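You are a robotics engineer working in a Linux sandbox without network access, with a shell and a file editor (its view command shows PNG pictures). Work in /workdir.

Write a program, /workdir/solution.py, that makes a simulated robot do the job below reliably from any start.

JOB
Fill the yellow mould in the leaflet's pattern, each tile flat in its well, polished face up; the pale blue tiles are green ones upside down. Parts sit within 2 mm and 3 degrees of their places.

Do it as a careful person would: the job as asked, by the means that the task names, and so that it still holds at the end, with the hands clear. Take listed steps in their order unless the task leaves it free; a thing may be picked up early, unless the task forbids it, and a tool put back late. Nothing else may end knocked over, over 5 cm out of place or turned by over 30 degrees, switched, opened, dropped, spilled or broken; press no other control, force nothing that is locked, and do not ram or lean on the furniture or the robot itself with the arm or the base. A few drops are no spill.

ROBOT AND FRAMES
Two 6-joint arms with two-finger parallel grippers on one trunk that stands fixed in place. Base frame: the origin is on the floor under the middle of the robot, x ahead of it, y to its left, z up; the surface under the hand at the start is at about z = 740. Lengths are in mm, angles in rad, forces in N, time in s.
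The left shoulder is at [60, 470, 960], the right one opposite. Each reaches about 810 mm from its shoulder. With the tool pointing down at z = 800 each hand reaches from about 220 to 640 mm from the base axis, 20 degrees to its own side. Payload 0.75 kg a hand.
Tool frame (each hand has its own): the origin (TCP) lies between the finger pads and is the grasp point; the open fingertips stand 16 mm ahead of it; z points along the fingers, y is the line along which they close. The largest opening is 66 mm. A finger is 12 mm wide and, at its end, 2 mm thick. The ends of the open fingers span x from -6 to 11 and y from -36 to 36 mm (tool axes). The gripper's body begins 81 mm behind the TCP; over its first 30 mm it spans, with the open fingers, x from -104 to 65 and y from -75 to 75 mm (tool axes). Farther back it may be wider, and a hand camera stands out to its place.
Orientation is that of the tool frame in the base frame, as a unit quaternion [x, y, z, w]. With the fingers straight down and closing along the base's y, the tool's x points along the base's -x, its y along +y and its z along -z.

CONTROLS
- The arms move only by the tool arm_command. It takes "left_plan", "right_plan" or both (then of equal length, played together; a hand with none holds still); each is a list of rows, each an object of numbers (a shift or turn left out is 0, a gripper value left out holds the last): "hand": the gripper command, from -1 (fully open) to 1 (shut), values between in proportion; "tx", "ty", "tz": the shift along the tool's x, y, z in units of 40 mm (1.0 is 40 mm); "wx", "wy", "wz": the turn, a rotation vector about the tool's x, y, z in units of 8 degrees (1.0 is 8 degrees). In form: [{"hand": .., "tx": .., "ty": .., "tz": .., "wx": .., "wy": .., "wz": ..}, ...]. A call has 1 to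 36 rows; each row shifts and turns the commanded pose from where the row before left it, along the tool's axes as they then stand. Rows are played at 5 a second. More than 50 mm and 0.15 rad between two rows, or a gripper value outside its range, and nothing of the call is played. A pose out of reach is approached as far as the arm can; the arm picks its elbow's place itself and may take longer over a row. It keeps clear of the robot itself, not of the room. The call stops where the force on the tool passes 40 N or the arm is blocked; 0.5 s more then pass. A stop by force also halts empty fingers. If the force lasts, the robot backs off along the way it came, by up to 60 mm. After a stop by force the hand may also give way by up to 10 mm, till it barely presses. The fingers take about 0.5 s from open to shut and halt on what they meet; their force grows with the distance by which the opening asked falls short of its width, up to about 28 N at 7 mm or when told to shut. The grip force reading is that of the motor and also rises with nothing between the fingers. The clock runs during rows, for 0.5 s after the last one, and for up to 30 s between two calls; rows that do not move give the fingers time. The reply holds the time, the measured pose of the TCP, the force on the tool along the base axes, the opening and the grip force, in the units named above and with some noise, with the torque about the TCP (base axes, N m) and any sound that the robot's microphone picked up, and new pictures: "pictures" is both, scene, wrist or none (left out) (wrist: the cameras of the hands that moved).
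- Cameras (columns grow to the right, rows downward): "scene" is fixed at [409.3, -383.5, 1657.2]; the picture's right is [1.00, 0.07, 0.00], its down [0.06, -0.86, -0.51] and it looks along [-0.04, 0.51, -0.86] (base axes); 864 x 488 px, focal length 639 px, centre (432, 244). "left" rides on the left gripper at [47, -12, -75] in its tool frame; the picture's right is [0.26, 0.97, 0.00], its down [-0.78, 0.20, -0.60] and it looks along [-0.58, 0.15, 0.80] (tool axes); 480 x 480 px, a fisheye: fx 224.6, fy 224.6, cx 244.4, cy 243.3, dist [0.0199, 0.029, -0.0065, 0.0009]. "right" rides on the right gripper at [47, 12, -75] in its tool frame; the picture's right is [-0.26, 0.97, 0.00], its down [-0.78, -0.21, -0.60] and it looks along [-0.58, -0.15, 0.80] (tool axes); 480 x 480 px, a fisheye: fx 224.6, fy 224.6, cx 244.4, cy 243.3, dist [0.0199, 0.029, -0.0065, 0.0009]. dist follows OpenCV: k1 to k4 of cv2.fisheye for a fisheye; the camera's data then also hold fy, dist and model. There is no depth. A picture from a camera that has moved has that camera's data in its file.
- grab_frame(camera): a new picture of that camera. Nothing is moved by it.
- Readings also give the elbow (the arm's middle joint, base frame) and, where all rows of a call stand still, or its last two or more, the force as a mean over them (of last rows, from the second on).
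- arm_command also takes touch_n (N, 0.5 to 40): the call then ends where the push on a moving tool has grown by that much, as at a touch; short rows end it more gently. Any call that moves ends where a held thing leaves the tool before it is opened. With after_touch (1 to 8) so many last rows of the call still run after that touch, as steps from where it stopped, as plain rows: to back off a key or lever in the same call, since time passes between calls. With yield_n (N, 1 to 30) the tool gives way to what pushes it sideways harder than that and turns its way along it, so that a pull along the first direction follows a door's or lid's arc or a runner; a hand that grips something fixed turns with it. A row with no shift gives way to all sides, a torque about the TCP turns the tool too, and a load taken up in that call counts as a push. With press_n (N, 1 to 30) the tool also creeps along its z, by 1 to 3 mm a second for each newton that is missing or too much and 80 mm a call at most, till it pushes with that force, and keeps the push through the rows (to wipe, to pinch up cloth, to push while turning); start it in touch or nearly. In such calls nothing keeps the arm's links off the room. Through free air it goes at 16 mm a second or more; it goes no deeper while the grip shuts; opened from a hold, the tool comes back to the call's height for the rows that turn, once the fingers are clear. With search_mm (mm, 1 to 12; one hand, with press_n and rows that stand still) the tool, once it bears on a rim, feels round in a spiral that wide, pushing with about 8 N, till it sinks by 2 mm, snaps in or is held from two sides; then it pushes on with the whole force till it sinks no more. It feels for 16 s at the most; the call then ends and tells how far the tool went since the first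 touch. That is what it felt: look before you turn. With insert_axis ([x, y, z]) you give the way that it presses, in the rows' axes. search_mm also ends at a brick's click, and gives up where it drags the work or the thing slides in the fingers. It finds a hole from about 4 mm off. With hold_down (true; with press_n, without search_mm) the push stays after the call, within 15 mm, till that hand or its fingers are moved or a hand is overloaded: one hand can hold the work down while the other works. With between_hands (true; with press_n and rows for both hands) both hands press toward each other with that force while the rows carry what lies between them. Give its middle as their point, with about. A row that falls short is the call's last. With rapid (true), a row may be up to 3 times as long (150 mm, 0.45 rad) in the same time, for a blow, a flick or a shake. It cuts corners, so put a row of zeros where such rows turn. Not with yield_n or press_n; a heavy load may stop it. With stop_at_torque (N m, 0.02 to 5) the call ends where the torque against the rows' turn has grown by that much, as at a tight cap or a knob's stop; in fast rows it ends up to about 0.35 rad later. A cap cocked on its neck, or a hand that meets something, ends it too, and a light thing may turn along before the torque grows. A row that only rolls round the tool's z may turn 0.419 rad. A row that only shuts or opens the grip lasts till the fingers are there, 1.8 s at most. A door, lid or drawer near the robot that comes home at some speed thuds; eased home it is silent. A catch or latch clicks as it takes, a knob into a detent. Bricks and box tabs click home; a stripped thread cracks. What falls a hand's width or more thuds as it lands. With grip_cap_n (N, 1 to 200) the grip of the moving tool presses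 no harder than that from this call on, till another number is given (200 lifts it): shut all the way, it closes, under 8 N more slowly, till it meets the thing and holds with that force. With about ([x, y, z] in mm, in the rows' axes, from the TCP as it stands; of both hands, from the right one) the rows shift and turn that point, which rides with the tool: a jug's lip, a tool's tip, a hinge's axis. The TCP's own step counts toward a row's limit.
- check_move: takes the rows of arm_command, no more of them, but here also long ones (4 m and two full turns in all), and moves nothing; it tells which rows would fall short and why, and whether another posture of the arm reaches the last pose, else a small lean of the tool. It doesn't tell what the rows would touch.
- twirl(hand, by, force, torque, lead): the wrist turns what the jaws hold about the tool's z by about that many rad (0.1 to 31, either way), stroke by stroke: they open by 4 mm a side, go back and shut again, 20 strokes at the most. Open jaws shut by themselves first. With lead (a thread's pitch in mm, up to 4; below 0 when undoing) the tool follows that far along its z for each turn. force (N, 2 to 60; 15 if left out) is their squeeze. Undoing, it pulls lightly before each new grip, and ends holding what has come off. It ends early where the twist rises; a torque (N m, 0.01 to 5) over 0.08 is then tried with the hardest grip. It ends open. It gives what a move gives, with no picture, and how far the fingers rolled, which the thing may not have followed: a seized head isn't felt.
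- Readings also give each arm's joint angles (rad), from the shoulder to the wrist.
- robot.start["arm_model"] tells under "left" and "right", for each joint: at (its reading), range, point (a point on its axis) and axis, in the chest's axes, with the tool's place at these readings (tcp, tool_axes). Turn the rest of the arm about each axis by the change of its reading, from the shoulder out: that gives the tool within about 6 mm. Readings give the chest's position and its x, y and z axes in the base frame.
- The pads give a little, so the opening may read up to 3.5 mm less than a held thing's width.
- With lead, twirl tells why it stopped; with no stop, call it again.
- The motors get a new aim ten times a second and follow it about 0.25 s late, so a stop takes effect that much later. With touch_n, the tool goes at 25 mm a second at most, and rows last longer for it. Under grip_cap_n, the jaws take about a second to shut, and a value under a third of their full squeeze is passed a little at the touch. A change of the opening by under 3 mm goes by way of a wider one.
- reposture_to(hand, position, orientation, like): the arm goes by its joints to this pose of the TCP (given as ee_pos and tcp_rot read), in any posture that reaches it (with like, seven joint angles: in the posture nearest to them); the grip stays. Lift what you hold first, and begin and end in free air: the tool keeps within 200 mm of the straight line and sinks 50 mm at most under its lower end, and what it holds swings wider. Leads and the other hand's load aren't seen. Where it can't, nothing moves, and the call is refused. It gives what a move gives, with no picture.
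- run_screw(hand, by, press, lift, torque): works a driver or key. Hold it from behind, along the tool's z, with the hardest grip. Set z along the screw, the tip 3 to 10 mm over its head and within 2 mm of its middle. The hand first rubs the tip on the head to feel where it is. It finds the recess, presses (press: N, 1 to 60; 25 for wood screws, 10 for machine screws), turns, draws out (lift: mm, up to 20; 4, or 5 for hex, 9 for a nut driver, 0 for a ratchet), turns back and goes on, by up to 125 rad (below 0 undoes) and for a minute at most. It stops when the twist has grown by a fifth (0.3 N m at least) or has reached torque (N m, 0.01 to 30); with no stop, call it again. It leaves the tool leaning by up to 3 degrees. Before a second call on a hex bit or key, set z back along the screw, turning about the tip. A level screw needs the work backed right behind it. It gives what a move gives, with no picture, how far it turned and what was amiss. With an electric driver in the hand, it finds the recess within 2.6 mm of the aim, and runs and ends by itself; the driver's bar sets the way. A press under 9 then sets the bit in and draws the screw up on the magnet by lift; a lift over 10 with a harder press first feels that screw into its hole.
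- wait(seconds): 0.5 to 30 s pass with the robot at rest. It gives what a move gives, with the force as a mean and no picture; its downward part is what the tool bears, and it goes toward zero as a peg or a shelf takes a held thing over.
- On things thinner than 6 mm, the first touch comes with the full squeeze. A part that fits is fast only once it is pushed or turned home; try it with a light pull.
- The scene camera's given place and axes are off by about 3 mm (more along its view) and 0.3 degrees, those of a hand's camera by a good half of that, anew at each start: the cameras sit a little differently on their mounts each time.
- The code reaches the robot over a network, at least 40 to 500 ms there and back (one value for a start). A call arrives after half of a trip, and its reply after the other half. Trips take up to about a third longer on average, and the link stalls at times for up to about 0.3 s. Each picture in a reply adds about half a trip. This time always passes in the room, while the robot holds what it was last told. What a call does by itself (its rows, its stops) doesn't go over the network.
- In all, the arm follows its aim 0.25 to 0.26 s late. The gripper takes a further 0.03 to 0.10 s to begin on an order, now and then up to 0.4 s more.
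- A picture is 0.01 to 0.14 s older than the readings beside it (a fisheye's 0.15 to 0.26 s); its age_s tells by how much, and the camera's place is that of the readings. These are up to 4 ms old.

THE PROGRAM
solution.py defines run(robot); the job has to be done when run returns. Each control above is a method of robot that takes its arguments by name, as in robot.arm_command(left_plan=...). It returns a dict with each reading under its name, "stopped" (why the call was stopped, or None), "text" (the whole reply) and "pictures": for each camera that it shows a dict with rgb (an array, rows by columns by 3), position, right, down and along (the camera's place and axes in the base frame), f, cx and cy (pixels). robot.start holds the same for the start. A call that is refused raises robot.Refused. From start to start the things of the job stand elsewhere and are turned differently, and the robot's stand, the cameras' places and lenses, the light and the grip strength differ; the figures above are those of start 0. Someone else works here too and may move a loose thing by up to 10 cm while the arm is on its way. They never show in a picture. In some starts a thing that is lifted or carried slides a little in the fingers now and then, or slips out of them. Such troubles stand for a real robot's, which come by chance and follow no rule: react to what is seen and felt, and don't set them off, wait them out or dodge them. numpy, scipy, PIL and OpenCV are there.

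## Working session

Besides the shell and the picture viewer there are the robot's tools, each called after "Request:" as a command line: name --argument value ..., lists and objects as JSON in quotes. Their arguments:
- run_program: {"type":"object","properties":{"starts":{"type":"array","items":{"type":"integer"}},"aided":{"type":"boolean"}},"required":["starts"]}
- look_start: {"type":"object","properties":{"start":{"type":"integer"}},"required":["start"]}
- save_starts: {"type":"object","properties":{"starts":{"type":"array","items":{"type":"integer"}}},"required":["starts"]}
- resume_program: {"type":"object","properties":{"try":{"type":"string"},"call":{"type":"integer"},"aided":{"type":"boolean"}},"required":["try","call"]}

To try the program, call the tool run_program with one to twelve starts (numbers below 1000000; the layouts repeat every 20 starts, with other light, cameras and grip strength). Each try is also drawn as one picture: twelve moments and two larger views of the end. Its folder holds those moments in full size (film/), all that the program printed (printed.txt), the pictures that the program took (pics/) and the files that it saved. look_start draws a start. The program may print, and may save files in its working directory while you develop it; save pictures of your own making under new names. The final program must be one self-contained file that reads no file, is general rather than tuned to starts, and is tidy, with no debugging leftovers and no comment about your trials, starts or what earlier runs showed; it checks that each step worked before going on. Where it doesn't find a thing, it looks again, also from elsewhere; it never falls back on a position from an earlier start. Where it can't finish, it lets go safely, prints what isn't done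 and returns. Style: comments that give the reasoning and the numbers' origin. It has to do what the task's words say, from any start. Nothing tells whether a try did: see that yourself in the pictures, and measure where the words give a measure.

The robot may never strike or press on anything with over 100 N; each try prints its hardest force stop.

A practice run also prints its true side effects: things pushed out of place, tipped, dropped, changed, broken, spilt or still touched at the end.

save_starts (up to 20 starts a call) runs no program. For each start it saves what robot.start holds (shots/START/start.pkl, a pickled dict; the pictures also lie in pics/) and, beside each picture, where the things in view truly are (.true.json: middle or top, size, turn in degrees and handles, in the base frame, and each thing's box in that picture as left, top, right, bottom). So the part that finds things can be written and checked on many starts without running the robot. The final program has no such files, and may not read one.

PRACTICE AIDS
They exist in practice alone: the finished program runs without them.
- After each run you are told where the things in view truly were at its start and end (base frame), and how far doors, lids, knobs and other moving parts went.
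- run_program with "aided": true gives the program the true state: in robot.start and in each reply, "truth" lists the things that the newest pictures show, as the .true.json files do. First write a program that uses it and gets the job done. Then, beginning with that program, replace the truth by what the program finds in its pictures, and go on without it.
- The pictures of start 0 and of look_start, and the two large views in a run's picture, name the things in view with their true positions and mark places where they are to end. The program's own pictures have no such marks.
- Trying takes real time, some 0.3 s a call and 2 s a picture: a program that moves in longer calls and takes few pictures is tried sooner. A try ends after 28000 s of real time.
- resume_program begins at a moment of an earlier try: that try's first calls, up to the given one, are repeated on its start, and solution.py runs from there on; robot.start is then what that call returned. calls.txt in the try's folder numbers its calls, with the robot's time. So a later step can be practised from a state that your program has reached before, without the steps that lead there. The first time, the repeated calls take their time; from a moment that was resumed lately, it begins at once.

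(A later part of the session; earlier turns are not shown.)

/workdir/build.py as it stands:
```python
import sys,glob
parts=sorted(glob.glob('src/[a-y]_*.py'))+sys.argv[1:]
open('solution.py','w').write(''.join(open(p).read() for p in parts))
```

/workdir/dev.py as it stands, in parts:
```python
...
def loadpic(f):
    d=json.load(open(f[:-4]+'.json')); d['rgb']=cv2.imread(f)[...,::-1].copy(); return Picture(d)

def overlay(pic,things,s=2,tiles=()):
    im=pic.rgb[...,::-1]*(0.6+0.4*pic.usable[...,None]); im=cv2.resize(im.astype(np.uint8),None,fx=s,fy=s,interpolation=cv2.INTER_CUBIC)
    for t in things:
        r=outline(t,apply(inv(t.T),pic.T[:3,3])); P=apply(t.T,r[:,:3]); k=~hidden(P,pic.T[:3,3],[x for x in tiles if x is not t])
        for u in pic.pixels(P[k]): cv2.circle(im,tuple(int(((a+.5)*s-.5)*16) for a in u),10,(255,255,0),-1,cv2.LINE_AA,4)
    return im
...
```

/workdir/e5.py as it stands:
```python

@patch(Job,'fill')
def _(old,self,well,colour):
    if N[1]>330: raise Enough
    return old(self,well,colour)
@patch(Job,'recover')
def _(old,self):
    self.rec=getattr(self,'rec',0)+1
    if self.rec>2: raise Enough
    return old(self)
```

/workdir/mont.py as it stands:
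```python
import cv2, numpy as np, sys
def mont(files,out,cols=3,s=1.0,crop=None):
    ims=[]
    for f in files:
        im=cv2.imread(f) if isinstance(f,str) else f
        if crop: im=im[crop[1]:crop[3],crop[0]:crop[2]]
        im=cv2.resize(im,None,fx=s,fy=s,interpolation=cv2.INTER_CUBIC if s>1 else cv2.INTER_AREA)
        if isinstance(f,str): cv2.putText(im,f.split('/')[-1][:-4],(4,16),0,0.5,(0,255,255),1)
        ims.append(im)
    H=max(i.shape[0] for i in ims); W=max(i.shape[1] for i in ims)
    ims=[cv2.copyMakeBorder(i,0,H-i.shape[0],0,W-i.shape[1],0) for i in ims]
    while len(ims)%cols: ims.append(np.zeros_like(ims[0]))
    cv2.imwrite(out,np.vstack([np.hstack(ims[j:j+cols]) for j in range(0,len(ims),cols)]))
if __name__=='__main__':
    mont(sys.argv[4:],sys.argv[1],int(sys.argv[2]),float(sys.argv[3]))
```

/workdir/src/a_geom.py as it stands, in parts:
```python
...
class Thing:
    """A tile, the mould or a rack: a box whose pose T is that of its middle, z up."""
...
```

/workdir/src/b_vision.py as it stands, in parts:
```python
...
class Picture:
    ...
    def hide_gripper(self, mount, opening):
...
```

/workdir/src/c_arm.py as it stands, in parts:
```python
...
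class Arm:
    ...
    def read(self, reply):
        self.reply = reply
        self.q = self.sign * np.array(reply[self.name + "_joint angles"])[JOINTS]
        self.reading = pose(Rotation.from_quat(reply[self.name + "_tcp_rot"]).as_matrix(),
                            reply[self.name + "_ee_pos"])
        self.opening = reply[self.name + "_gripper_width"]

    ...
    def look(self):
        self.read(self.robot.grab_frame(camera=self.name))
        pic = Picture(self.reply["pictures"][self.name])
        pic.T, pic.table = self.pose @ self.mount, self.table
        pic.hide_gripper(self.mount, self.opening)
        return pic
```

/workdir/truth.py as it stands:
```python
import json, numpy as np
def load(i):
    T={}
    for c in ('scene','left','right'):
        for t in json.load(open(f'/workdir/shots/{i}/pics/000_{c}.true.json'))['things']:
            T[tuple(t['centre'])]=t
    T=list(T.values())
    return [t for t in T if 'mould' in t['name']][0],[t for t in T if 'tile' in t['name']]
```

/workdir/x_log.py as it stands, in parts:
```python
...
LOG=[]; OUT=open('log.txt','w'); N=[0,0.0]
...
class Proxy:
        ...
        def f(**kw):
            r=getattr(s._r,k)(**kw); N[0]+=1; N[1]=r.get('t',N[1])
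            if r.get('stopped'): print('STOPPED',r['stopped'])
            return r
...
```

```bash
cd /workdir && cat src/e_job.py; cat dev.py
```

```text
# ---------------------------------------------------------------- handling the tiles

GRIP_DEPTH = 4.5    # of the fingertips below a tile's top: they don't fit between seated tiles
HOVER = 30.0        # above a tile, for the picture that the grasp is aimed by
PICK_OPENING = 62.0
LEANS = sorted(np.arange(-40, 36, 5) * DEG, key=abs)   # a leaning hand reaches farther

# A well has 0.75 mm of play, about what the arm scatters by. So the tile goes in tilted, with
# its lowest corner toward the wells that are still empty: that corner dips into the well, slides
# up to its walls, and the tile drops flat when it is let go.
LOW = np.array([-1.0, 1.0])
LOW_CORNER = np.r_[24 * LOW, -4.0]
TILT = turn(*np.cross(UP, unit(np.r_[LOW, 0])) * 6 * DEG)
ABOVE_RIBS, IN_WELL = 2.8, -2.2      # heights of that corner over the ribs


def grasp_pose(T, side, lean, above=0.0):
    """The tool's pose for gripping a tile at T; a leaning fingertip has one corner lower."""
    depth = GRIP_DEPTH - 2.5 * abs(np.sin(lean)) - above
    return (T @ shift(0, 0, 4 - depth) @ turn(0, 0, side * np.pi / 2) @ DOWN
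            @ turn(0, lean, 0) @ shift(*-TIP))


def entry(mould, well, sideways, height):
    """The tilted tile with its low corner so far toward the well's corner, and over the ribs."""
    corner = np.r_[LOW * (24 + np.asarray(sideways)), RIB_TOP + height - WELL_FLOOR - 4]
    return placed(mould, well) @ shift(*corner) @ TILT @ shift(*-LOW_CORNER)


class Job(Bench):
    def obstacles(self, P, ignore):
        """The height of what the map has at these points."""
        height = np.full(len(P), TABLE)
        seated = [Thing("green", placed(self.mould, well)) for well in self.mould.filled]
        for thing in self.racks + [self.mould] + seated + self.loose:
            if thing is not ignore:
                height = np.maximum(height, (thing.outside(P) < 1) * thing.corners()[:, 2].max())
        return height

    def best_side(self, arm, T, lean, tile=None):
        """(effort, side) of the easiest grasp at T; of a tile, one where the fingers have room."""
        tips = TIP + [(x, y, 0) for x in (-TIP_HALF, TIP_HALF) for y in (-34, -27, 27, 34)]
        options = []
        for side in range(4):
            G = grasp_pose(T, side, lean)
            effort = arm.effort(G, grasp_pose(T, side, lean, HOVER))
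            if tile and effort < np.inf:
                effort += 8 * max(0, (self.obstacles(apply(G, tips), tile) - apply(G, tips)[:, 2]).max())
            options.append((effort, side))
        return min(options)

    def best_lean(self, arm, *places):
        """(cost, lean) of the least lean with which the arm can hold a tile at all these poses."""
        for lean in LEANS:
            effort = 0
            for T in places:
                effort += self.best_side(arm, T, lean)[0]
                if effort == np.inf:
                    break
            else:
                return (lean / DEG) ** 2 / 25 + effort, lean
        return np.inf, 0

    def grip(self, arm, tile, side, lean):
        """From over the tile, guides the open fingers down beside it and shuts them."""
        self.sight(arm, tile, 30)
        for _ in range(7):
            miss = inv(grasp_pose(tile.T, side, lean)) @ arm.pose
            along, across, high = turn(0, lean, 0)[:3, :3] @ (apply(miss, TIP) - TIP)
            turned = np.linalg.norm(rotvec(miss[:3, :3])) / DEG
            if abs(high) < 1.0 and abs(across) < 2.5 and abs(along) < 3.5 and turned < 2:
                break
            if np.hypot(along, across) > 12 or turned > 8:
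                if arm.posture(grasp_pose(tile.T, side, lean)) is None:
                    raise Trouble("the tile isn't where it can be gripped so")
                arm.step(grasp_pose(tile.T, side, lean, HOVER))
                self.sight(arm, tile, 15)
            else:
                arm.settle(grasp_pose(tile.T, side, lean), (2, 2, 0.7, 1.5), tile.T[:3, :3])
                self.sight(arm, tile)
        else:
            raise Trouble("the fingers don't get to the tile")
        arm.play([arm.aim], SHUT, still=0)
        if not 44 < arm.opening < 50:
            raise Trouble("the grip missed the tile")
        # Shutting centres the tile between the fingers and squares it with them.
        grasp = inv(arm.pose) @ tile.T
        across = max(itertools.chain(grasp[:3, :2].T, -grasp[:3, :2].T), key=lambda axis: axis[1])
        normal = grasp[:3, 2]
        arm.grasp = pose(rot(normal * (np.cross(across, (0, 1, 0)) @ normal)) @ grasp[:3, :3],
                         grasp[:3, 3] * (1, 0, 1))
        arm.held = tile

    def pick(self, arm, tile, lean):
        side = self.best_side(arm, tile.T, lean, tile)[1]
        self.go(arm, grasp_pose(tile.T, side, lean, HOVER), grip_for(PICK_OPENING))
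        self.grip(arm, tile, side, lean)
        self.loose.remove(tile)
        tile.level = None
        arm.step(raised(arm.pose, 25))

    def let_go(self, arm, away):
        arm.held = None
        arm.play([arm.aim], grip_for(PICK_OPENING - 3), still=1)
        arm.step(shift(*away) @ arm.pose)

    def carry(self, arm, T, above):
        """Brings the tile over the pose T, turned by the quarter turns that suit the arm best."""
        def tool(quarter, dz):
            return raised(T @ turn(0, 0, quarter * np.pi / 2) @ inv(arm.grasp), dz)

        quarter = min(range(4), key=lambda k: arm.effort(tool(k, 0), tool(k, above)))
        self.go(arm, tool(quarter, above))
        arm.grasp = arm.grasp @ turn(0, 0, -quarter * np.pi / 2)

    def insert(self, arm, well):
        tile, mould = arm.held, self.mould

        def move(sideways, height, within):
            goal = entry(mould, well, sideways, height) @ inv(arm.grasp)
            if arm.stretch(goal) > MAX_STRETCH + 25:
                raise Trouble("the well is out of reach")
            arm.settle(goal, within, mould.T[:3, :3])
            self.sight(arm, mould)

        def state():
            T = inv(placed(mould, well)) @ tile.T
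            corner = apply(T, LOW_CORNER)
            return (corner[:2] * LOW - 24, corner[2] + WELL_FLOOR + 4 - RIB_TOP,
                    abs(yaw_of(T @ inv(TILT))) / DEG)

        self.carry(arm, entry(mould, well, 0, 0), 22)
        self.sight(arm, mould, 30)
        if np.linalg.norm(state()[0]) > 15:
            move(0, 22, (3, 3, 3, 2))
        dipped = False
        for _ in range(14):
            sideways, height, turned = state()
            lined_up = sideways.max() < 0.7 and sideways.min() > -1.9 and turned < 0.9
            if height < -0.9 and sideways.min() > -0.35 and turned < 1.3:
                break
            if height < -0.9:
                move(np.where(sideways < 0.3, 1.0, sideways), IN_WELL, (2, 2, 1.2, 1))
            elif lined_up and height < ABOVE_RIBS + 2.5:
                move(-0.5, IN_WELL, (2, 2, 1.0, 1.5))
            else:
                move(-0.5, ABOVE_RIBS, (0.9, 0.9, 1.5, 0.7))
        else:
            raise Trouble("the tile doesn't go into its well")
        self.let_go(arm, 25 * UP)
        self.check_seated(arm, tile, well)

    def check_seated(self, arm, tile, well):
        mould = self.mould
        tile.T, tile.in_well = placed(mould, well), True
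        mould.filled[well] = tile
        pic = self.sight(arm, mould)
        tile.T = placed(mould, well)
        score = self.match(pic, tile, doubts(1.5, 2, 3, 1.5))
        off = inv(placed(mould, well)) @ tile.T
        if score > 0.5 and off[2, 3] < 1.3 and tilt_of(off) < 2.7 * DEG and abs(off[:2, 3]).max() < 1.6:
            return
        del mould.filled[well]
        tile.in_well = False
        self.loose.append(tile)
        print("not seated", well)

    def relay_spot(self, arm, lean, pickup=()):
        """A free place where this arm can put a tile down and the other one can take it."""
        other, things = self.other(arm), self.racks + [self.mould]
        spots = [rack.T @ shift(x, y, RAIL_TOP + 4 - rack.T[2, 3]) for rack in self.racks
                 for x, y in SLOTS]
        for x, y in itertools.product(np.arange(self.near_edge + 40, 520, 20), range(-200, 201, 20)):
            if all(thing.outside((x, y)) > 65 for thing in things):
                yaw = np.arctan2(y - other.shoulder[1], x - other.shoulder[0])
                spots.append(flat(x, y, TABLE + 4, wrap(yaw, np.pi / 2)))
        spots = [T for T in spots if all(distance(T, tile.T) > 70 for tile in self.loose)]
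        spots.sort(key=lambda T: max(np.linalg.norm(T[:2, 3] - other.shoulder[:2]),
                                     np.linalg.norm(T[:2, 3] - arm.shoulder[:2]) - 60))
        for T in spots:
            if self.best_side(arm, T, lean)[0] < np.inf:
                return T
        return None

    def set_down(self, arm, spot):
        tile = arm.held
        beside = min(self.racks + [self.mould], key=lambda thing: thing.outside(spot[:3, 3]))
        place = inv(beside.T) @ spot
        self.carry(arm, spot, 35)
        self.sight(arm, beside, 20)
        spot = beside.T @ place
        arm.settle(raised(spot, 0.3) @ inv(arm.grasp), (3, 3, 1, 2), np.eye(3))
        self.let_go(arm, 30 * UP)
        tile.T, tile.level = spot, spot[2, 3]
        self.loose.append(tile)

    def hand_over(self, giver, lean):
        """Turns the held tile over: the other hand takes it from below, across the first grip."""
        tile, taker = giver.held, self.other(giver)
        over = turn(np.pi, 0, 0)
        facing = shift(400, 0, 910) @ turn(-giver.side * np.pi / 2, 0, 0)
        across = int(abs(giver.grasp[1, 1]) > 0.7)
        options = []
        for roll, side in itertools.product(np.arange(8) * np.pi / 4, (across, across + 2)):
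            T = facing @ turn(0, 0, roll)
            G = grasp_pose(T @ over, side, lean)
            effort = giver.effort(T @ inv(giver.grasp)) + taker.effort(G, shift(0, 60 * taker.side, 0) @ G)
            options.append((effort, roll, side))
        _, roll, side = min(options)
        self.park(taker)
        self.parked.clear()
        giver.travel(facing @ turn(0, 0, roll) @ inv(giver.grasp), 910)
        self.check_held(giver, giver.look())
        turned = Thing("green", tile.T @ over)
        turned.level = None
        taker.travel(grasp_pose(turned.T, side, lean, 110), 910, grip_for(66))
        taker.step(grasp_pose(turned.T, side, lean, HOVER + 10))
        self.grip(taker, turned, side, lean)
        self.let_go(giver, 60 * tile.T[:3, 2])
        taker.step(shift(*60 * turned.T[:3, 2]) @ taker.pose)

    def fill(self, well, colour):
        """Makes the next move toward filling this well."""
        target = entry(self.mould, well, 0, 0)
        options = []
        for tile, arm in itertools.product(self.loose, self.arms):
            other = self.other(arm)
            bonus = 100 * (self.mould.outside(tile.T[:3, 3]) < 24) + 8 * (arm is self.right)
            if tile.colour == colour:
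                cost, lean = self.best_lean(arm, tile.T, target)
                options.append((cost - bonus, "place", arm, tile, lean))
            if tile.colour == colour or (tile.colour, colour) == ("blue", "green"):
                cost, lean = self.best_lean(arm, tile.T)
                cost += 45 + self.best_lean(other, target)[0] / 2
                options.append((cost - bonus, "flip" if tile.colour == "blue" else "relay", arm, tile, lean))
        cost, how, arm, tile, lean = min(options, key=lambda option: option[0], default=[np.inf] * 5)
        if cost == np.inf:
            raise Trouble(f"no {colour} tile can be brought to the next well")
        if how == "relay":
            for lean in LEANS:
                spot = self.relay_spot(arm, lean) if self.best_side(arm, tile.T, lean)[0] < np.inf else None
                if spot is not None:
                    break
        print(well, colour, how, arm.name, round(lean / DEG))
        self.pick(arm, tile, lean)
        if how == "relay":
            return self.set_down(arm, spot)
        if how == "flip":
            self.hand_over(arm, self.best_lean(self.other(arm), target)[1])
            arm = self.other(arm)
        self.insert(arm, well)

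    def recover(self):
        for arm in self.arms:
            arm.held = None
            arm.play([arm.aim], OPEN)
            arm.step(arm.pose @ shift(0, 0, -30))
        self.survey()

    def work(self):
        self.first_map()
        self.near_edge = min(thing.corners()[:, 0].min() for thing in self.racks + [self.mould])
        self.survey()
        names = dict(R="red", G="green", C="cream")
        pattern = {(3 - r, 3 - c): names[k] for r, row in enumerate("RGGC GRCG GCRG CGGR".split())
                   for c, k in enumerate(row)}
        for _ in range(60):
            empty = [well for well in WELLS if well not in self.mould.filled]
            if not empty:
                break
            try:
                self.fill(empty[0], pattern[empty[0]])
            except Trouble as trouble:
                print("trouble:", trouble)
                self.recover()
        for arm in self.arms:
            self.park(arm)


def run(robot):
    Job(robot).work()
import pickle, json, glob, sys, time
for f in sorted(glob.glob('/workdir/src/[a-y]_*.py')): exec(compile(open(f).read(),f,'exec'))
np.set_printoptions(precision=2, suppress=True, linewidth=170)
from mont import mont
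from truth import load
def start(i): return pickle.load(open(f'/workdir/shots/{i}/start.pkl','rb'))
def loadpic(f):
    d=json.load(open(f[:-4]+'.json')); d['rgb']=cv2.imread(f)[...,::-1].copy(); return Picture(d)

def overlay(pic,things,s=2,tiles=()):
    im=pic.rgb[...,::-1]*(0.6+0.4*pic.usable[...,None]); im=cv2.resize(im.astype(np.uint8),None,fx=s,fy=s,interpolation=cv2.INTER_CUBIC)
    for t in things:
        r=outline(t,apply(inv(t.T),pic.T[:3,3])); P=apply(t.T,r[:,:3]); k=~hidden(P,pic.T[:3,3],[x for x in tiles if x is not t])
        for u in pic.pixels(P[k]): cv2.circle(im,tuple(int(((a+.5)*s-.5)*16) for a in u),10,(255,255,0),-1,cv2.LINE_AA,4)
    return im
def logpic(e,s=0):
    p=Picture(start(s)['pictures'][e['arm']]); p.rgb=e['rgb'].astype(np.float32); p.T=e['cam']; p.table=e['table']; p.hide_gripper(e['mount'],e['opening']); return p
def crop(pic,thing,z=4,r=85,things=None,gain=1.0,tiles=()):
    u=pic.pixels(thing.T[:3,3]); im=overlay(pic,things if things is not None else [thing],z,tiles)
    im=cv2.copyMakeBorder(im,r*z,r*z,r*z,r*z,0); x,y=(np.clip(u,0,479)*z).astype(int)
    return np.clip(im[y:y+2*r*z,x:x+2*r*z]*gain,0,255).astype(np.uint8)
```

```bash
cd /workdir && python3 - <<'E'
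p='src/c_arm.py'; s=open(p).read()
s=s.replace('''        self.read(self.robot.grab_frame(camera=self.name))
        pic = Picture(self.reply["pictures"][self.name])
''','''        pic = Picture(self.robot.grab_frame(camera=self.name)["pictures"][self.name])
''')
open(p,'w').write(s)
E
python3 build.py x_log.py e5.py
```

```text
(no output)
```

View /workdir/start0/pics/000_scene.png

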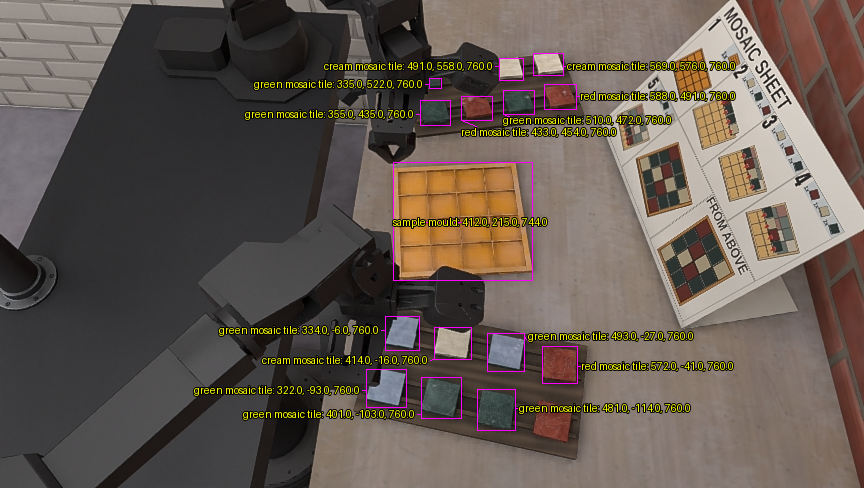

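Request:
run_program --starts '[0]'

```text
start 0: the program ran to its end; ended at 160 s after 109 calls; force stops 0; side effects: ms mould is still touched; picture: runs/008_start0/film.png
truly, at the start (base frame, mm): sample mould middle [412.0, 215.0, 744.0], turned 7.0 degrees; red mosaic tile middle [588.0, 491.0, 760.0], turned -76.0 degrees; green mosaic tile middle [355.0, 435.0, 760.0], turned -75.0 degrees; green mosaic tile middle [493.0, -27.0, 760.0], turned -99.0 degrees; cream mosaic tile middle [491.0, 558.0, 760.0], turned -79.0 degrees; green mosaic tile middle [335.0, 522.0, 760.0], turned -82.0 degrees; red mosaic tile middle [572.0, -41.0, 760.0], turned -94.0 degrees; cream mosaic tile middle [413.0, 539.0, 760.0], turned -76.0 degrees; green mosaic tile middle [510.0, 472.0, 760.0], turned -75.0 degrees; green mosaic tile middle [322.0, -93.0, 760.0], turned -97.0 degrees; cream mosaic tile middle [414.0, -16.0, 760.0], turned -96.0 degrees; red mosaic tile middle [433.0, 454.0, 760.0], turned -74.0 degrees; green mosaic tile middle [401.0, -103.0, 760.0], turned -100.0 degrees; cream mosaic tile middle [569.0, 576.0, 760.0], turned -78.0 degrees; green mosaic tile middle [334.0, -6.0, 760.0], turned -96.0 degrees; green mosaic tile middle [481.0, -114.0, 760.0], turned -97.0 degrees
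truly, at the end (base frame, mm): sample mould middle [394.0, 227.0, 744.0], turned 9.0 degrees; red mosaic tile middle [588.0, 491.0, 760.0], turned -76.0 degrees; green mosaic tile middle [355.0, 435.0, 760.0], turned -75.0 degrees; green mosaic tile middle [493.0, -27.0, 760.0], turned -99.0 degrees; cream mosaic tile middle [491.0, 558.0, 760.0], turned -79.0 degrees; green mosaic tile middle [335.0, 522.0, 760.0], turned -82.0 degrees; red mosaic tile middle [572.0, -41.0, 760.0], turned -94.0 degrees; cream mosaic tile middle [413.0, 539.0, 760.0], turned -76.0 degrees; green mosaic tile middle [510.0, 472.0, 760.0], turned -75.0 degrees; green mosaic tile middle [322.0, -93.0, 760.0], turned -97.0 degrees; cream mosaic tile middle [414.0, -16.0, 760.0], turned -96.0 degrees; green mosaic tile middle [401.0, -103.0, 760.0], turned -100.0 degrees; cream mosaic tile middle [482.0, 161.0, 750.0], turned -81.0 degrees; green mosaic tile middle [334.0, -6.0, 760.0], turned -96.0 degrees; green mosaic tile middle [481.0, -114.0, 760.0], turned -97.0 degrees; red mosaic tile middle [560.0, -125.0, 760.0], turned -101.0 degrees
```

```bash
cd /workdir && cat runs/008_start0/log.txt | cut -c1-220
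```

```text
[   0     0]   survey
[   3     7]     match mould  60 1.00 [ 0.1 -5.1  0.9] [-1.0 -0.6 -1.1]
[   3     7]   scan [('r', 1.25, 436, 447), ('g', 1.56, 355, 434), ('c', 1.91, 415, -19)]
[   6    14]     match rack  60 0.94 [ 0.8 -1.0 -0.4] [-0.5  0.4  0.9]
[   6    14]   scan [('r', 1.79, 560, -128), ('r', 1.63, 572, -43), ('g', 1.99, 401, -106), ('g', 1.64, 480, -117), ('b', 1.99, 333, -7), ('b', 1.97, 320, -95), ('b', 1.63, 493, -29), ('c', 1.0, 413, -18)]
[   9    22]     match rack  60 0.92 [ 1.7  5.5 -1.2] [ 1.0 -0.3 -0.3]
[   9    22]   scan [('r', 1.94, 432, 451), ('r', 1.84, 593, 490), ('g', 1.37, 335, 519), ('g', 1.49, 511, 470), ('b', 0.79, 357, 431), ('c', 1.99, 413, 537), ('c', 1.98, 491, 557), ('c', 1.78, 569, 575), ('c', 1.11, 697
[   9    22]   loose 16 [('b', 333, -7, 760.0), ('c', 413, 537, 760.0), ('g', 401, -106, 760.0), ('c', 491, 557, 760.0), ('b', 320, -95, 760.0), ('r', 432, 451, 760.0), ('c', 415, -19, 760.0), ('r', 593, 490, 760.0), ('r
[   9    22] (3, 0) cream place left 0
[   9    22]   pick
[  10    27]   grip
[  11    27]     match cream  30 0.77 [-1.3  2.8 -0.8] [ 0.2  0.8 -0.3]
[  12    29]       step [  0.8   7.8 -26.7] miss [ 0.5 -2.8 -0.9] [-0.0  0.1  0.0] F [-12.4  -1.7   2.4]
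[  13    30]       step [-0.5  2.8  0.9] miss [ 0.1 -1.0 -1.1] [0.2 0.1 0.0] F [ 6.6 -0.2  1.7]
[  14    31]       step [-0.1  1.0  1.1] miss [-1.6 -2.3 -3.8] [-0.9 -0.0  0.4] F [ 8.8  2.1 -0.8]
[  15    32]       step [1.6 2.3 3.8] miss [-0.4 -2.5 -1.7] [-0.1  0.1 -0.2] F [-5.8 -1.2 -4.3]
[  16    32]     match cream  0 1.00 [-0.8 -0.1  0.3] [-0.1 -0.4  0.1]
[  17    34]       step [-0.5  2.4  2.0] miss [-2.8 -2.5 -6.6] [ 0.0  0.7 -0.1] F [16.0  3.4 -5.0]
[  18    35]       step [2.8 2.5 6.6] miss [ 1.4 -1.1  0.8] [-0.5 -0.4  0.3] F [ 3.7  0.4 -4.4]
[  19    36]       step [-1.4  1.1 -0.8] miss [-1.1 -0.5 -0.6] [-0.2 -0.0  0.2] F [17.0  2.7 -4.7]
[  20    36]     match cream  0 1.00 [ 0.2  0.2 -0.4] [ 0.0 -0.3 -0.0]
[  21    38]   gripped 47.3 depth 4.5
[  22    39]       step [ 0.0  0.0 25.0] miss [-1.4  0.0 -2.5] [-0.0  0.1 -0.1] F [ 1.3 -1.2 -6.2]
[  22    39]   insert
[  24    42]     match cream held 0 0.81 [-0.3 -0.2 -0.0] [-0.2  0.3 -0.3]
[  24    42]     match mould  30 0.40 [0.0 0.0 0.0] [0.0 0.0 0.0]
[  24    42]     match mould  140 0.40 [0.0 0.0 0.0] [0.0 0.0 0.0]
[  24    42] trouble: the mould mould isn't seen
[  24    42]   recover
[  26    48]       step [-2.4  1.8 29.9] miss [0.5 0.1 0.9] [ 0.0 -0.1  0.5] F [10.7 -9.3 -4.7]
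[  28    50]       step [-0.1 -0.3 30.0] miss [ 0.3 -1.2 -0.0] [ 0.2 -0.3 -0.5] F [-0.4  0.5 -4.9]
[  28    50]   survey
[  30    52]     match mould  60 0.98 [-1.5 -0.5  0.2] [-0.3  0.1 -0.1]
[  30    52]   scan [('r', 1.21, 435, 444), ('g', 1.53, 354, 433), ('c', 1.86, 413, -19), ('c', 1.09, 494, 145)]
[  33    60]     match rack  60 0.99 [-0.2 -0.0  0.2] [-0.0  0.1 -0.1]
[  33    60]   scan [('r', 1.74, 560, -128), ('r', 1.57, 572, -44), ('g', 1.96, 400, -106), ('g', 1.64, 480, -117), ('b', 1.99, 333, -7), ('b', 1.97, 320, -95), ('b', 1.66, 493, -29), ('c', 1.0, 413, -18), ('c', 1.47, 49
[  36    68]     match rack  60 0.88 [-1.4  1.1 -0.1] [-0.0 -0.1 -0.1]
[  36    68]   scan [('r', 1.95, 432, 452), ('r', 1.8, 592, 491), ('g', 1.75, 512, 471), ('g', 1.34, 335, 521), ('b', 0.75, 359, 433), ('c', 1.97, 491, 558), ('c', 1.99, 412, 538), ('c', 1.18, 695, 416)]
[  36    68]   loose 16 [('c', 412, 538, 760.0), ('b', 333, -7, 760.0), ('b', 320, -95, 760.0), ('c', 491, 558, 760.0), ('g', 400, -106, 760.0), ('r', 432, 452, 760.0), ('c', 413, -19, 760.0), ('r', 592, 491, 760.0), ('g
[  36    68] (3, 0) cream place left 0
[  36    68]   pick
[  37    76]   grip
[  38    76]     match cream  30 0.97 [-1.2 10.0 -6.8] [-13.5  -8.1  -4.5]
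[  39    78]       step [-8.6 18.9 -8.0] miss [-2.2 -1.8 -7.5] [0.4 0.6 0.3] F [13.2 -9.7 -5.1]
[  40    78]     match cream  15 0.80 [ 1.7 -0.5  2.1] [ 1.2  4.8 -0.7]
[  41    80]       step [  6.1  -4.4 -20.1] miss [ 2.5 -2.3  4.0] [-0.3 -0.4 -0.1] F [-13.3   7.2   2.7]
[  42    81]       step [-2.5  2.3 -4.0] miss [ 2.8 -2.4  3.6] [-0.3 -0.3  0.4] F [ 2.0 -1.1  5.3]
[  43    82]       step [-2.8  2.4 -3.6] miss [ 2.6 -2.0  3.4] [-0.2 -0.4  0.1] F [ 4.8 -4.3  6.6]
[  44    83]       step [-2.6  2.0 -3.4] miss [ 2.4 -1.9  3.4] [-0.4 -0.8 -0.1] F [11.1 -8.0  7.2]
[  45    83]     match cream  0 0.74 [-0.7  0.4 -0.1] [ 0.7 -1.3  0.4]
[  46    84]       step [-3.4  2.1 -3.3] miss [0.6 1.3 2.9] [ 0.2 -0.5 -0.1] F [12.4 -8.6  2.3]
[  47    86]       step [-0.6 -1.3 -2.9] miss [1.9 0.3 3.1] [ 0.1 -0.3  0.3] F [-12.5   9.9   3.7]
[  48    87]       step [-1.9 -0.3 -3.1] miss [1.9 0.0 2.9] [-0.1 -0.3  0.1] F [ 7.1 -3.4  9.9]
[  49    88]       step [-1.9 -0.0 -2.9] miss [1.6 0.1 2.8] [-0.1 -0.6 -0.1] F [ 9.0 -6.1 10.6]
[  50    88]     match cream  0 0.35 [0.0 0.0 0.0] [0.0 0.0 0.0]
[  50    88]     match cream  110 0.89 [-4.6  3.6  3.6] [ 0.4 -1.2  0.6]
[  51    89]       step [-6.6  3.4  0.9] miss [-0.5  1.9 -0.9] [ 0.3 -0.3  0.1] F [12.7 -8.3 -0.8]
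[  52    91]       step [ 0.5 -1.9  0.9] miss [-1.7  0.4  0.8] [ 0.3 -0.1 -0.1] F [-9.4  6.5  2.7]
[  53    92]       step [ 1.7 -0.4 -0.8] miss [-0.8 -1.8  1.0] [-0.1  0.0 -0.3] F [-12.3   7.6   2.7]
[  54    92]     match cream  0 0.53 [-4.6  1.7  4.8] [ 1.4 -0.3  0.5]
[  55    93]       step [-3.9  3.1  4.0] miss [-1.5  4.5 -6.6] [0.6 0.4 0.4] F [13.5 -7.9 -5.0]
[  56    94]       step [ 1.5 -4.5  6.6] miss [-3.6  1.3 -2.9] [ 0.7  0.4 -0.2] F [-0.6  1.2 -5.8]
[  57    95]       step [ 3.6 -1.3  2.9] miss [-1.7 -3.3  0.9] [-0.4  0.1 -0.4] F [-1.8  0.1 -5.5]
[  58    97]       step [ 1.7  3.3 -0.9] miss [-1.2  1.3 -1.3] [0.2 0.1 0.2] F [ 8.4 -5.7 -4.6]
[  59    97]     match cream  0 0.60 [-2.7  3.6  0.4] [1.2 0.1 0.8]
[  60    98]       step [-1.5  2.0  1.7] miss [-0.0  2.5 -2.4] [0.3 0.4 0.1] F [13.7 -8.6 -4.9]
[  61    99]       step [ 0.0 -2.5  2.4] miss [-1.5 -0.9 -0.0] [-0.1 -0.1  0.4] F [12.9 -7.6 -5.0]
[  62    99]     match cream  0 0.61 [-0.1 -0.1 -0.0] [0.3 0.1 0.2]
[  63   100] trouble: the grip missed the tile
[  63   100]   recover
[  65   103]       step [-0.1  2.9 29.9] miss [-3.6  0.1 -2.6] [ 0.3  0.3 -0.2] F [12.9 -9.7 -5.0]
[  67   106]       step [ 0.1 -0.2 30.0] miss [-0.3 -2.1 -0.9] [ 0.2 -0.1 -0.5] F [-0.5 -0.8 -5.3]
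[  67   106]   survey
[  69   108]     match mould  60 0.96 [-13.0  10.8   0.1] [-0.2 -0.1  1.9]
[  69   108]   scan [('r', 1.24, 435, 448), ('g', 1.35, 355, 430), ('c', 1.93, 414, -19), ('c', 1.7, 485, 156), ('c', 0.69, 351, 80)]
[  72   115]     match rack  60 0.98 [ 0.0 -0.1 -0.1] [ 0.0 -0.0  0.0]
[  72   115]   scan [('r', 1.72, 560, -128), ('r', 1.62, 576, -44), ('g', 1.96, 401, -106), ('g', 1.61, 480, -117), ('b', 1.98, 333, -7), ('b', 1.97, 320, -95), ('b', 1.67, 493, -29), ('c', 1.0, 412, -18), ('c', 1.49, 48
[  75   123]     match rack  60 0.95 [0.8 0.4 0.4] [-0.2 -0.2  0.0]
[  75   123]   scan [('r', 1.95, 432, 453), ('r', 1.66, 593, 491), ('g', 1.82, 512, 471), ('g', 1.34, 334, 520), ('b', 0.85, 356, 434), ('c', 2.0, 412, 538), ('c', 2.0, 491, 558), ('c', 1.31, 696, 417)]
[  75   123]   loose 17 [('c', 412, 538, 760.0), ('c', 491, 558, 760.0), ('b', 333, -7, 760.0), ('b', 320, -95, 760.0), ('g', 401, -106, 760.0), ('r', 432, 453, 760.0), ('c', 414, -19, 760.0), ('g', 512, 471, 760.0), ('r
[  75   123] (3, 0) cream place left 0
[  75   123]   pick
[  76   129]   grip
[  77   129]     match cream  30 1.00 [ 0.8  0.9 -4.2] [ 0.2 -8.1  1.2]
[  78   131]       step [-0.7  0.3 -1.3] miss [ 1.1  0.8 -4.4] [0.2 0.2 0.4] F [14.2 -8.4 -4.7]
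[  79   131]     match cream  15 0.91 [0.8 0.2 0.4] [-0.7  1.1 -0.6]
[  80   132]       step [ -0.5  -4.4 -25.0] miss [ 2.2 -1.5  3.1] [-0.2 -0.4  0.5] F [-12.2   8.2   3.3]
[  81   134]       step [-2.2  1.5 -3.1] miss [ 2.2 -1.9  2.8] [-0.3 -0.7 -0.1] F [ 8.4 -4.4  8.9]
[  82   135]       step [-2.2  1.9 -2.8] miss [ 2.1 -1.9  2.8] [-0.2 -0.7 -0.2] F [ 5.1 -2.9  9.0]
[  83   136]       step [-2.1  1.9 -2.8] miss [-0.2 -1.3  2.6] [-0.2  0.1 -0.6] F [-5.1  3.4 10.9]
[  84   136]     match cream  0 0.97 [-2.4  0.5 -0.4] [ 0.6 -0.8  0.3]
[  85   137]       step [-2.5  1.7 -2.9] miss [ 0.2 -0.7  3.0] [-0.1 -0.5 -0.1] F [ 8.5 -5.1 -0.3]
[  86   138]       step [-0.2  0.7 -3.0] miss [ 0.2 -1.1  2.9] [-0.1 -0.1 -0.1] F [-11.5   7.7   5.9]
[  87   140]       step [-0.2  1.1 -2.9] miss [ 0.8 -1.2  2.7] [ 0.0  0.0 -0.1] F [-9.7  6.1  9.3]
[  88   141]       step [-0.8  1.2 -2.7] miss [ 1.1 -1.3  2.8] [-0.3 -0.4  0.3] F [-5.7  3.1 12.6]
[  89   141]     match cream  0 0.88 [-0.8  0.7 -0.1] [0.0 0.0 0.2]
[  90   142]       step [-1.8  1.9 -2.9] miss [ 1.7 -1.7  2.9] [-0.3 -0.5  0.1] F [-6.9  3.8 14.3]
[  91   143]       step [-1.7  1.7 -2.9] miss [ 1.7 -1.5  2.8] [-0.3 -0.5  0.1] F [ 2.2 -1.2 13.2]
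[  92   144]       step [-1.7  1.5 -2.8] miss [ 1.4 -1.2  2.6] [-0.1 -0.3  0.1] F [-1.6 -0.6 14.2]
[  93   146]       step [-1.4  1.2 -2.6] miss [ 0.7 -0.7  2.4] [-0.0 -0.2 -0.1] F [-3.6  0.0 16.1]
[  94   146]     match cream  0 0.89 [-1.0  0.9 -0.3] [ 0.3 -0.0 -0.1]
[  95   147]       step [-1.7  1.5 -2.7] miss [ 1.6 -1.7  2.7] [-0.3 -0.6 -0.2] F [ 9.4 -5.7 17.4]
[  96   148]       step [-1.6  1.7 -2.7] miss [ 1.5 -1.5  2.6] [-0.3 -0.5 -0.0] F [ 5.0 -4.3 18.4]
[  97   149]       step [-1.5  1.5 -2.6] miss [ 1.4 -1.4  2.6] [-0.3 -0.5 -0.0] F [ 8.7 -6.1 19.6]
[  98   150]       step [-1.4  1.4 -2.6] miss [ 1.3 -1.2  2.5] [-0.1 -0.5 -0.0] F [ 3.3 -2.3 21.0]
[  99   150]     match cream  0 0.93 [-0.2  0.2 -0.1] [0.2 0.2 0.2]
[ 100   152]       step [-1.5  1.4 -2.6] miss [ 2.1 -1.8  2.4] [0.1 0.4 0.4] F [-9.5  5.7 20.8]
[ 101   153]       step [-2.1  1.8 -2.4] miss [ 2.0 -1.6  3.2] [-0.2 -0.4  0.5] F [10.2 -7.9  2.2]
[ 102   154]       step [-2.0  1.6 -3.2] miss [ 1.4 -1.5  3.0] [-0.5 -0.5 -0.3] F [-0.8 -0.2 14.0]
[ 103   155]       step [-1.4  1.5 -3.0] miss [ 1.4 -1.4  3.0] [-0.5 -0.5 -0.3] F [-1.6 -0.9 15.7]
[ 104   155]     match cream  0 0.86 [-0.2  0.3  0.3] [-0.2 -0.2 -0.1]
[ 105   156]       step [-1.7  1.7 -2.7] miss [ 2.2 -1.8  2.6] [-0.3 -0.3  0.4] F [ 3.7 -3.7 19.1]
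[ 106   158]       step [-2.2  1.8 -2.6] miss [ 2.1 -1.6  2.6] [-0.3 -0.3  0.4] F [ 4.4 -3.5 19.8]
[ 107   159]       step [-2.1  1.6 -2.6] miss [ 1.8 -1.6  2.6] [-0.4 -0.6 -0.1] F [ 7.4 -6.8 21.3]
[ 108   160]       step [-1.8  1.6 -2.6] miss [ 1.2 -1.2  2.5] [-0.3 -0.6 -0.1] F [-1.9  1.6 20.6]
[ 109   160]     match cream  0 0.88 [-0.4  0.1 -0.1] [0.5 0.2 0.1]
[ 109   160] trouble: the fingers don't get to the tile
```

```bash
cd /workdir && ls runs/008_start0/pics | head -80 | tr '\n' ' ' && cat > rv.py <<'E'
# replay helpers
exec(open('/workdir/dev.py').read())
def getlog(run):
    d=glob.glob(f'/workdir/runs/{run}*')[0]; return d,pickle.load(open(d+'/log.pkl','rb'))
def picof(d,LOG,n):
    e=[e for e in LOG if e['k']=='look' and e['n']==n][0]
    p=loadpic(f"{d}/pics/{n:03d}_{e['arm']}.png"); p.T=e['cam']; p.table=e['table']; p.hide_gripper(e['mount'],e['opening']); p.e=e
    return p
def thingof(e,key='after'):
    t=Thing(e['colour'],e[key]); t.filled={w:None for w in e['filled']}; t.in_well=e['in_well']; return t
def show(d,LOG,n,s=2,key='after'):
    p=picof(d,LOG,n); ms=[e for e in LOG if e['k']=='match' and e['n']==n]
    im=None
    for e in ms:
        p.T=e['cam']
        o=overlay(p,[thingof(e,key)],s,e['loose'] if e['colour'] in('mould','rack') else [])
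        if im is None: im=o
        else:
            base=overlay(p,[],s); m=(o!=base).any(2); im[m]=o[m]
    return im if im is not None else overlay(p,[],s)
E
python3 - <<'E'
exec(open('/workdir/rv.py').read())
d,L=getlog('008')
cv2.imwrite('v/a.png',np.hstack([show(d,L,24),show(d,L,9)]))
E
```

```text
000_left.json 000_left.png 000_right.json 000_right.png 000_scene.json 000_scene.png 004_left.json 004_left.png 008_right.json 008_right.png 012_left.json 012_left.png 015_left.json 015_left.png 021_left.json 021_left.png 025_left.json 025_left.png 030_left.json 030_left.png 038_left.json 038_left.png 042_right.json 042_right.png 046_left.json 046_left.png 049_left.json 049_left.png 051_left.json 051_left.png 057_left.json 057_left.png 063_left.json 063_left.png 067_left.json 067_left.png 073_left.json 073_left.png 077_left.json 077_left.png 085_left.json 085_left.png 089_right.json 089_right.png 093_left.json 093_left.png 096_left.json 096_left.png 098_left.json 098_left.png 103_left.json 103_left.png 109_left.json 109_left.png 115_left.json 115_left.png 120_left.json 120_left.png 126_left.json 126_left.png 131_left.json 131_left.png Traceback (most recent call last):
  File "<stdin>", line 3, in <module>
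  File "<string>", line 12, in show
  File "<string>", line 7, in picof
  File "<string>", line 8, in loadpic
FileNotFoundError: [Errno 2] No such file or directory: '/workdir/runs/008_start0/pics/024_left.json'
```

View /workdir/v/a.png

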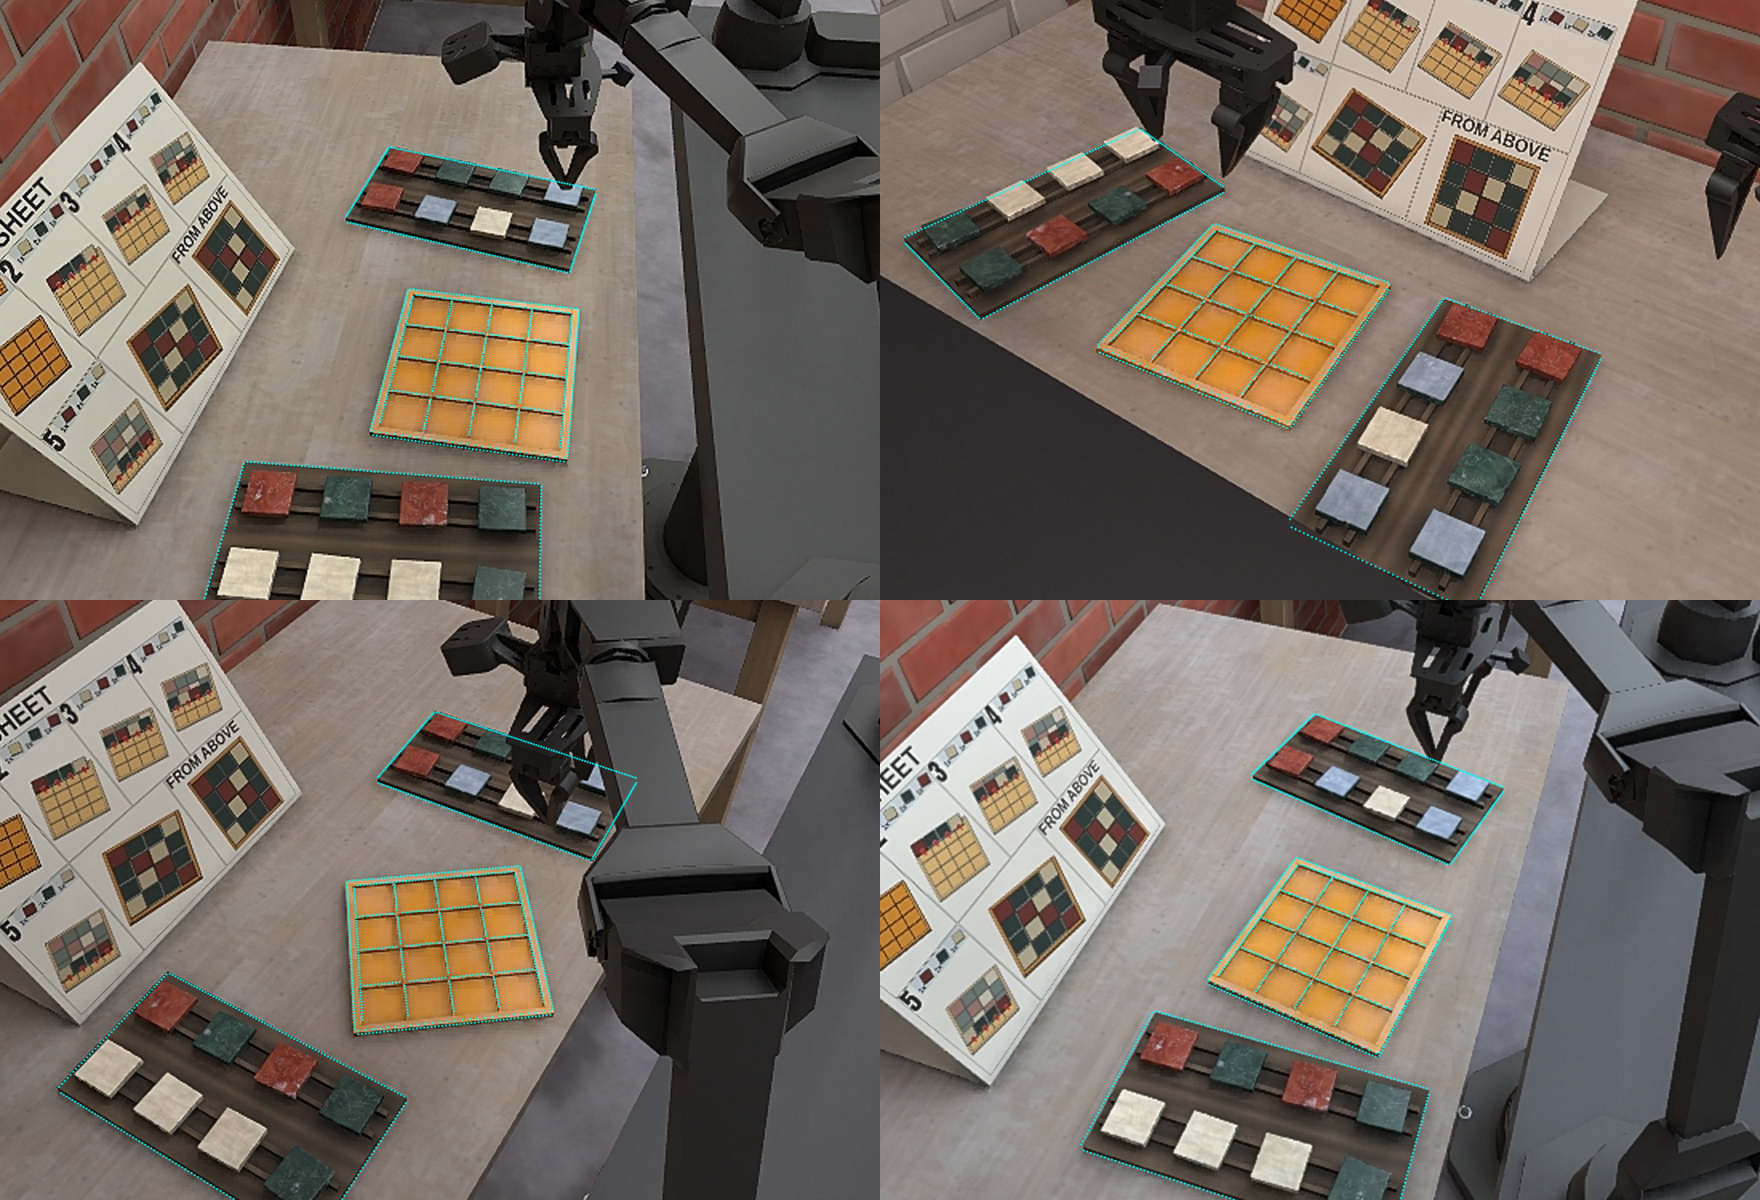

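```bash
cd /workdir && head -12 runs/008_start0/calls.txt | cut -c1-150; python3 - <<'E'
s=open('rv.py').read()
s=s.replace('''    p=loadpic(f"{d}/pics/{n:03d}_{e['arm']}.png");''','''    k=[x['n'] for x in LOG if x['k']=='look'].index(n)
    fs=[f for f in sorted(glob.glob(d+'/pics/*.png'),key=lambda f:int(f.split('/')[-1].split('_')[0])) if '/000_' not in f and 'scene' not in f]
    p=loadpic(fs[k]);''')
open('rv.py','w').write(s)
exec(open('/workdir/rv.py').read())
d,L=getlog('008')
cv2.imwrite('v/a.png',np.hstack([show(d,L,24),show(d,L,9)]))
E
```

```text
1 4.7 s arm_command
2 6.7 s arm_command
3 6.8 s grab_frame
4 10.9 s arm_command
5 14.5 s arm_command
6 14.6 s grab_frame
7 20.1 s arm_command
8 22.3 s arm_command
9 22.4 s grab_frame
10 27.4 s arm_command
11 27.5 s grab_frame
12 29.0 s arm_command
```

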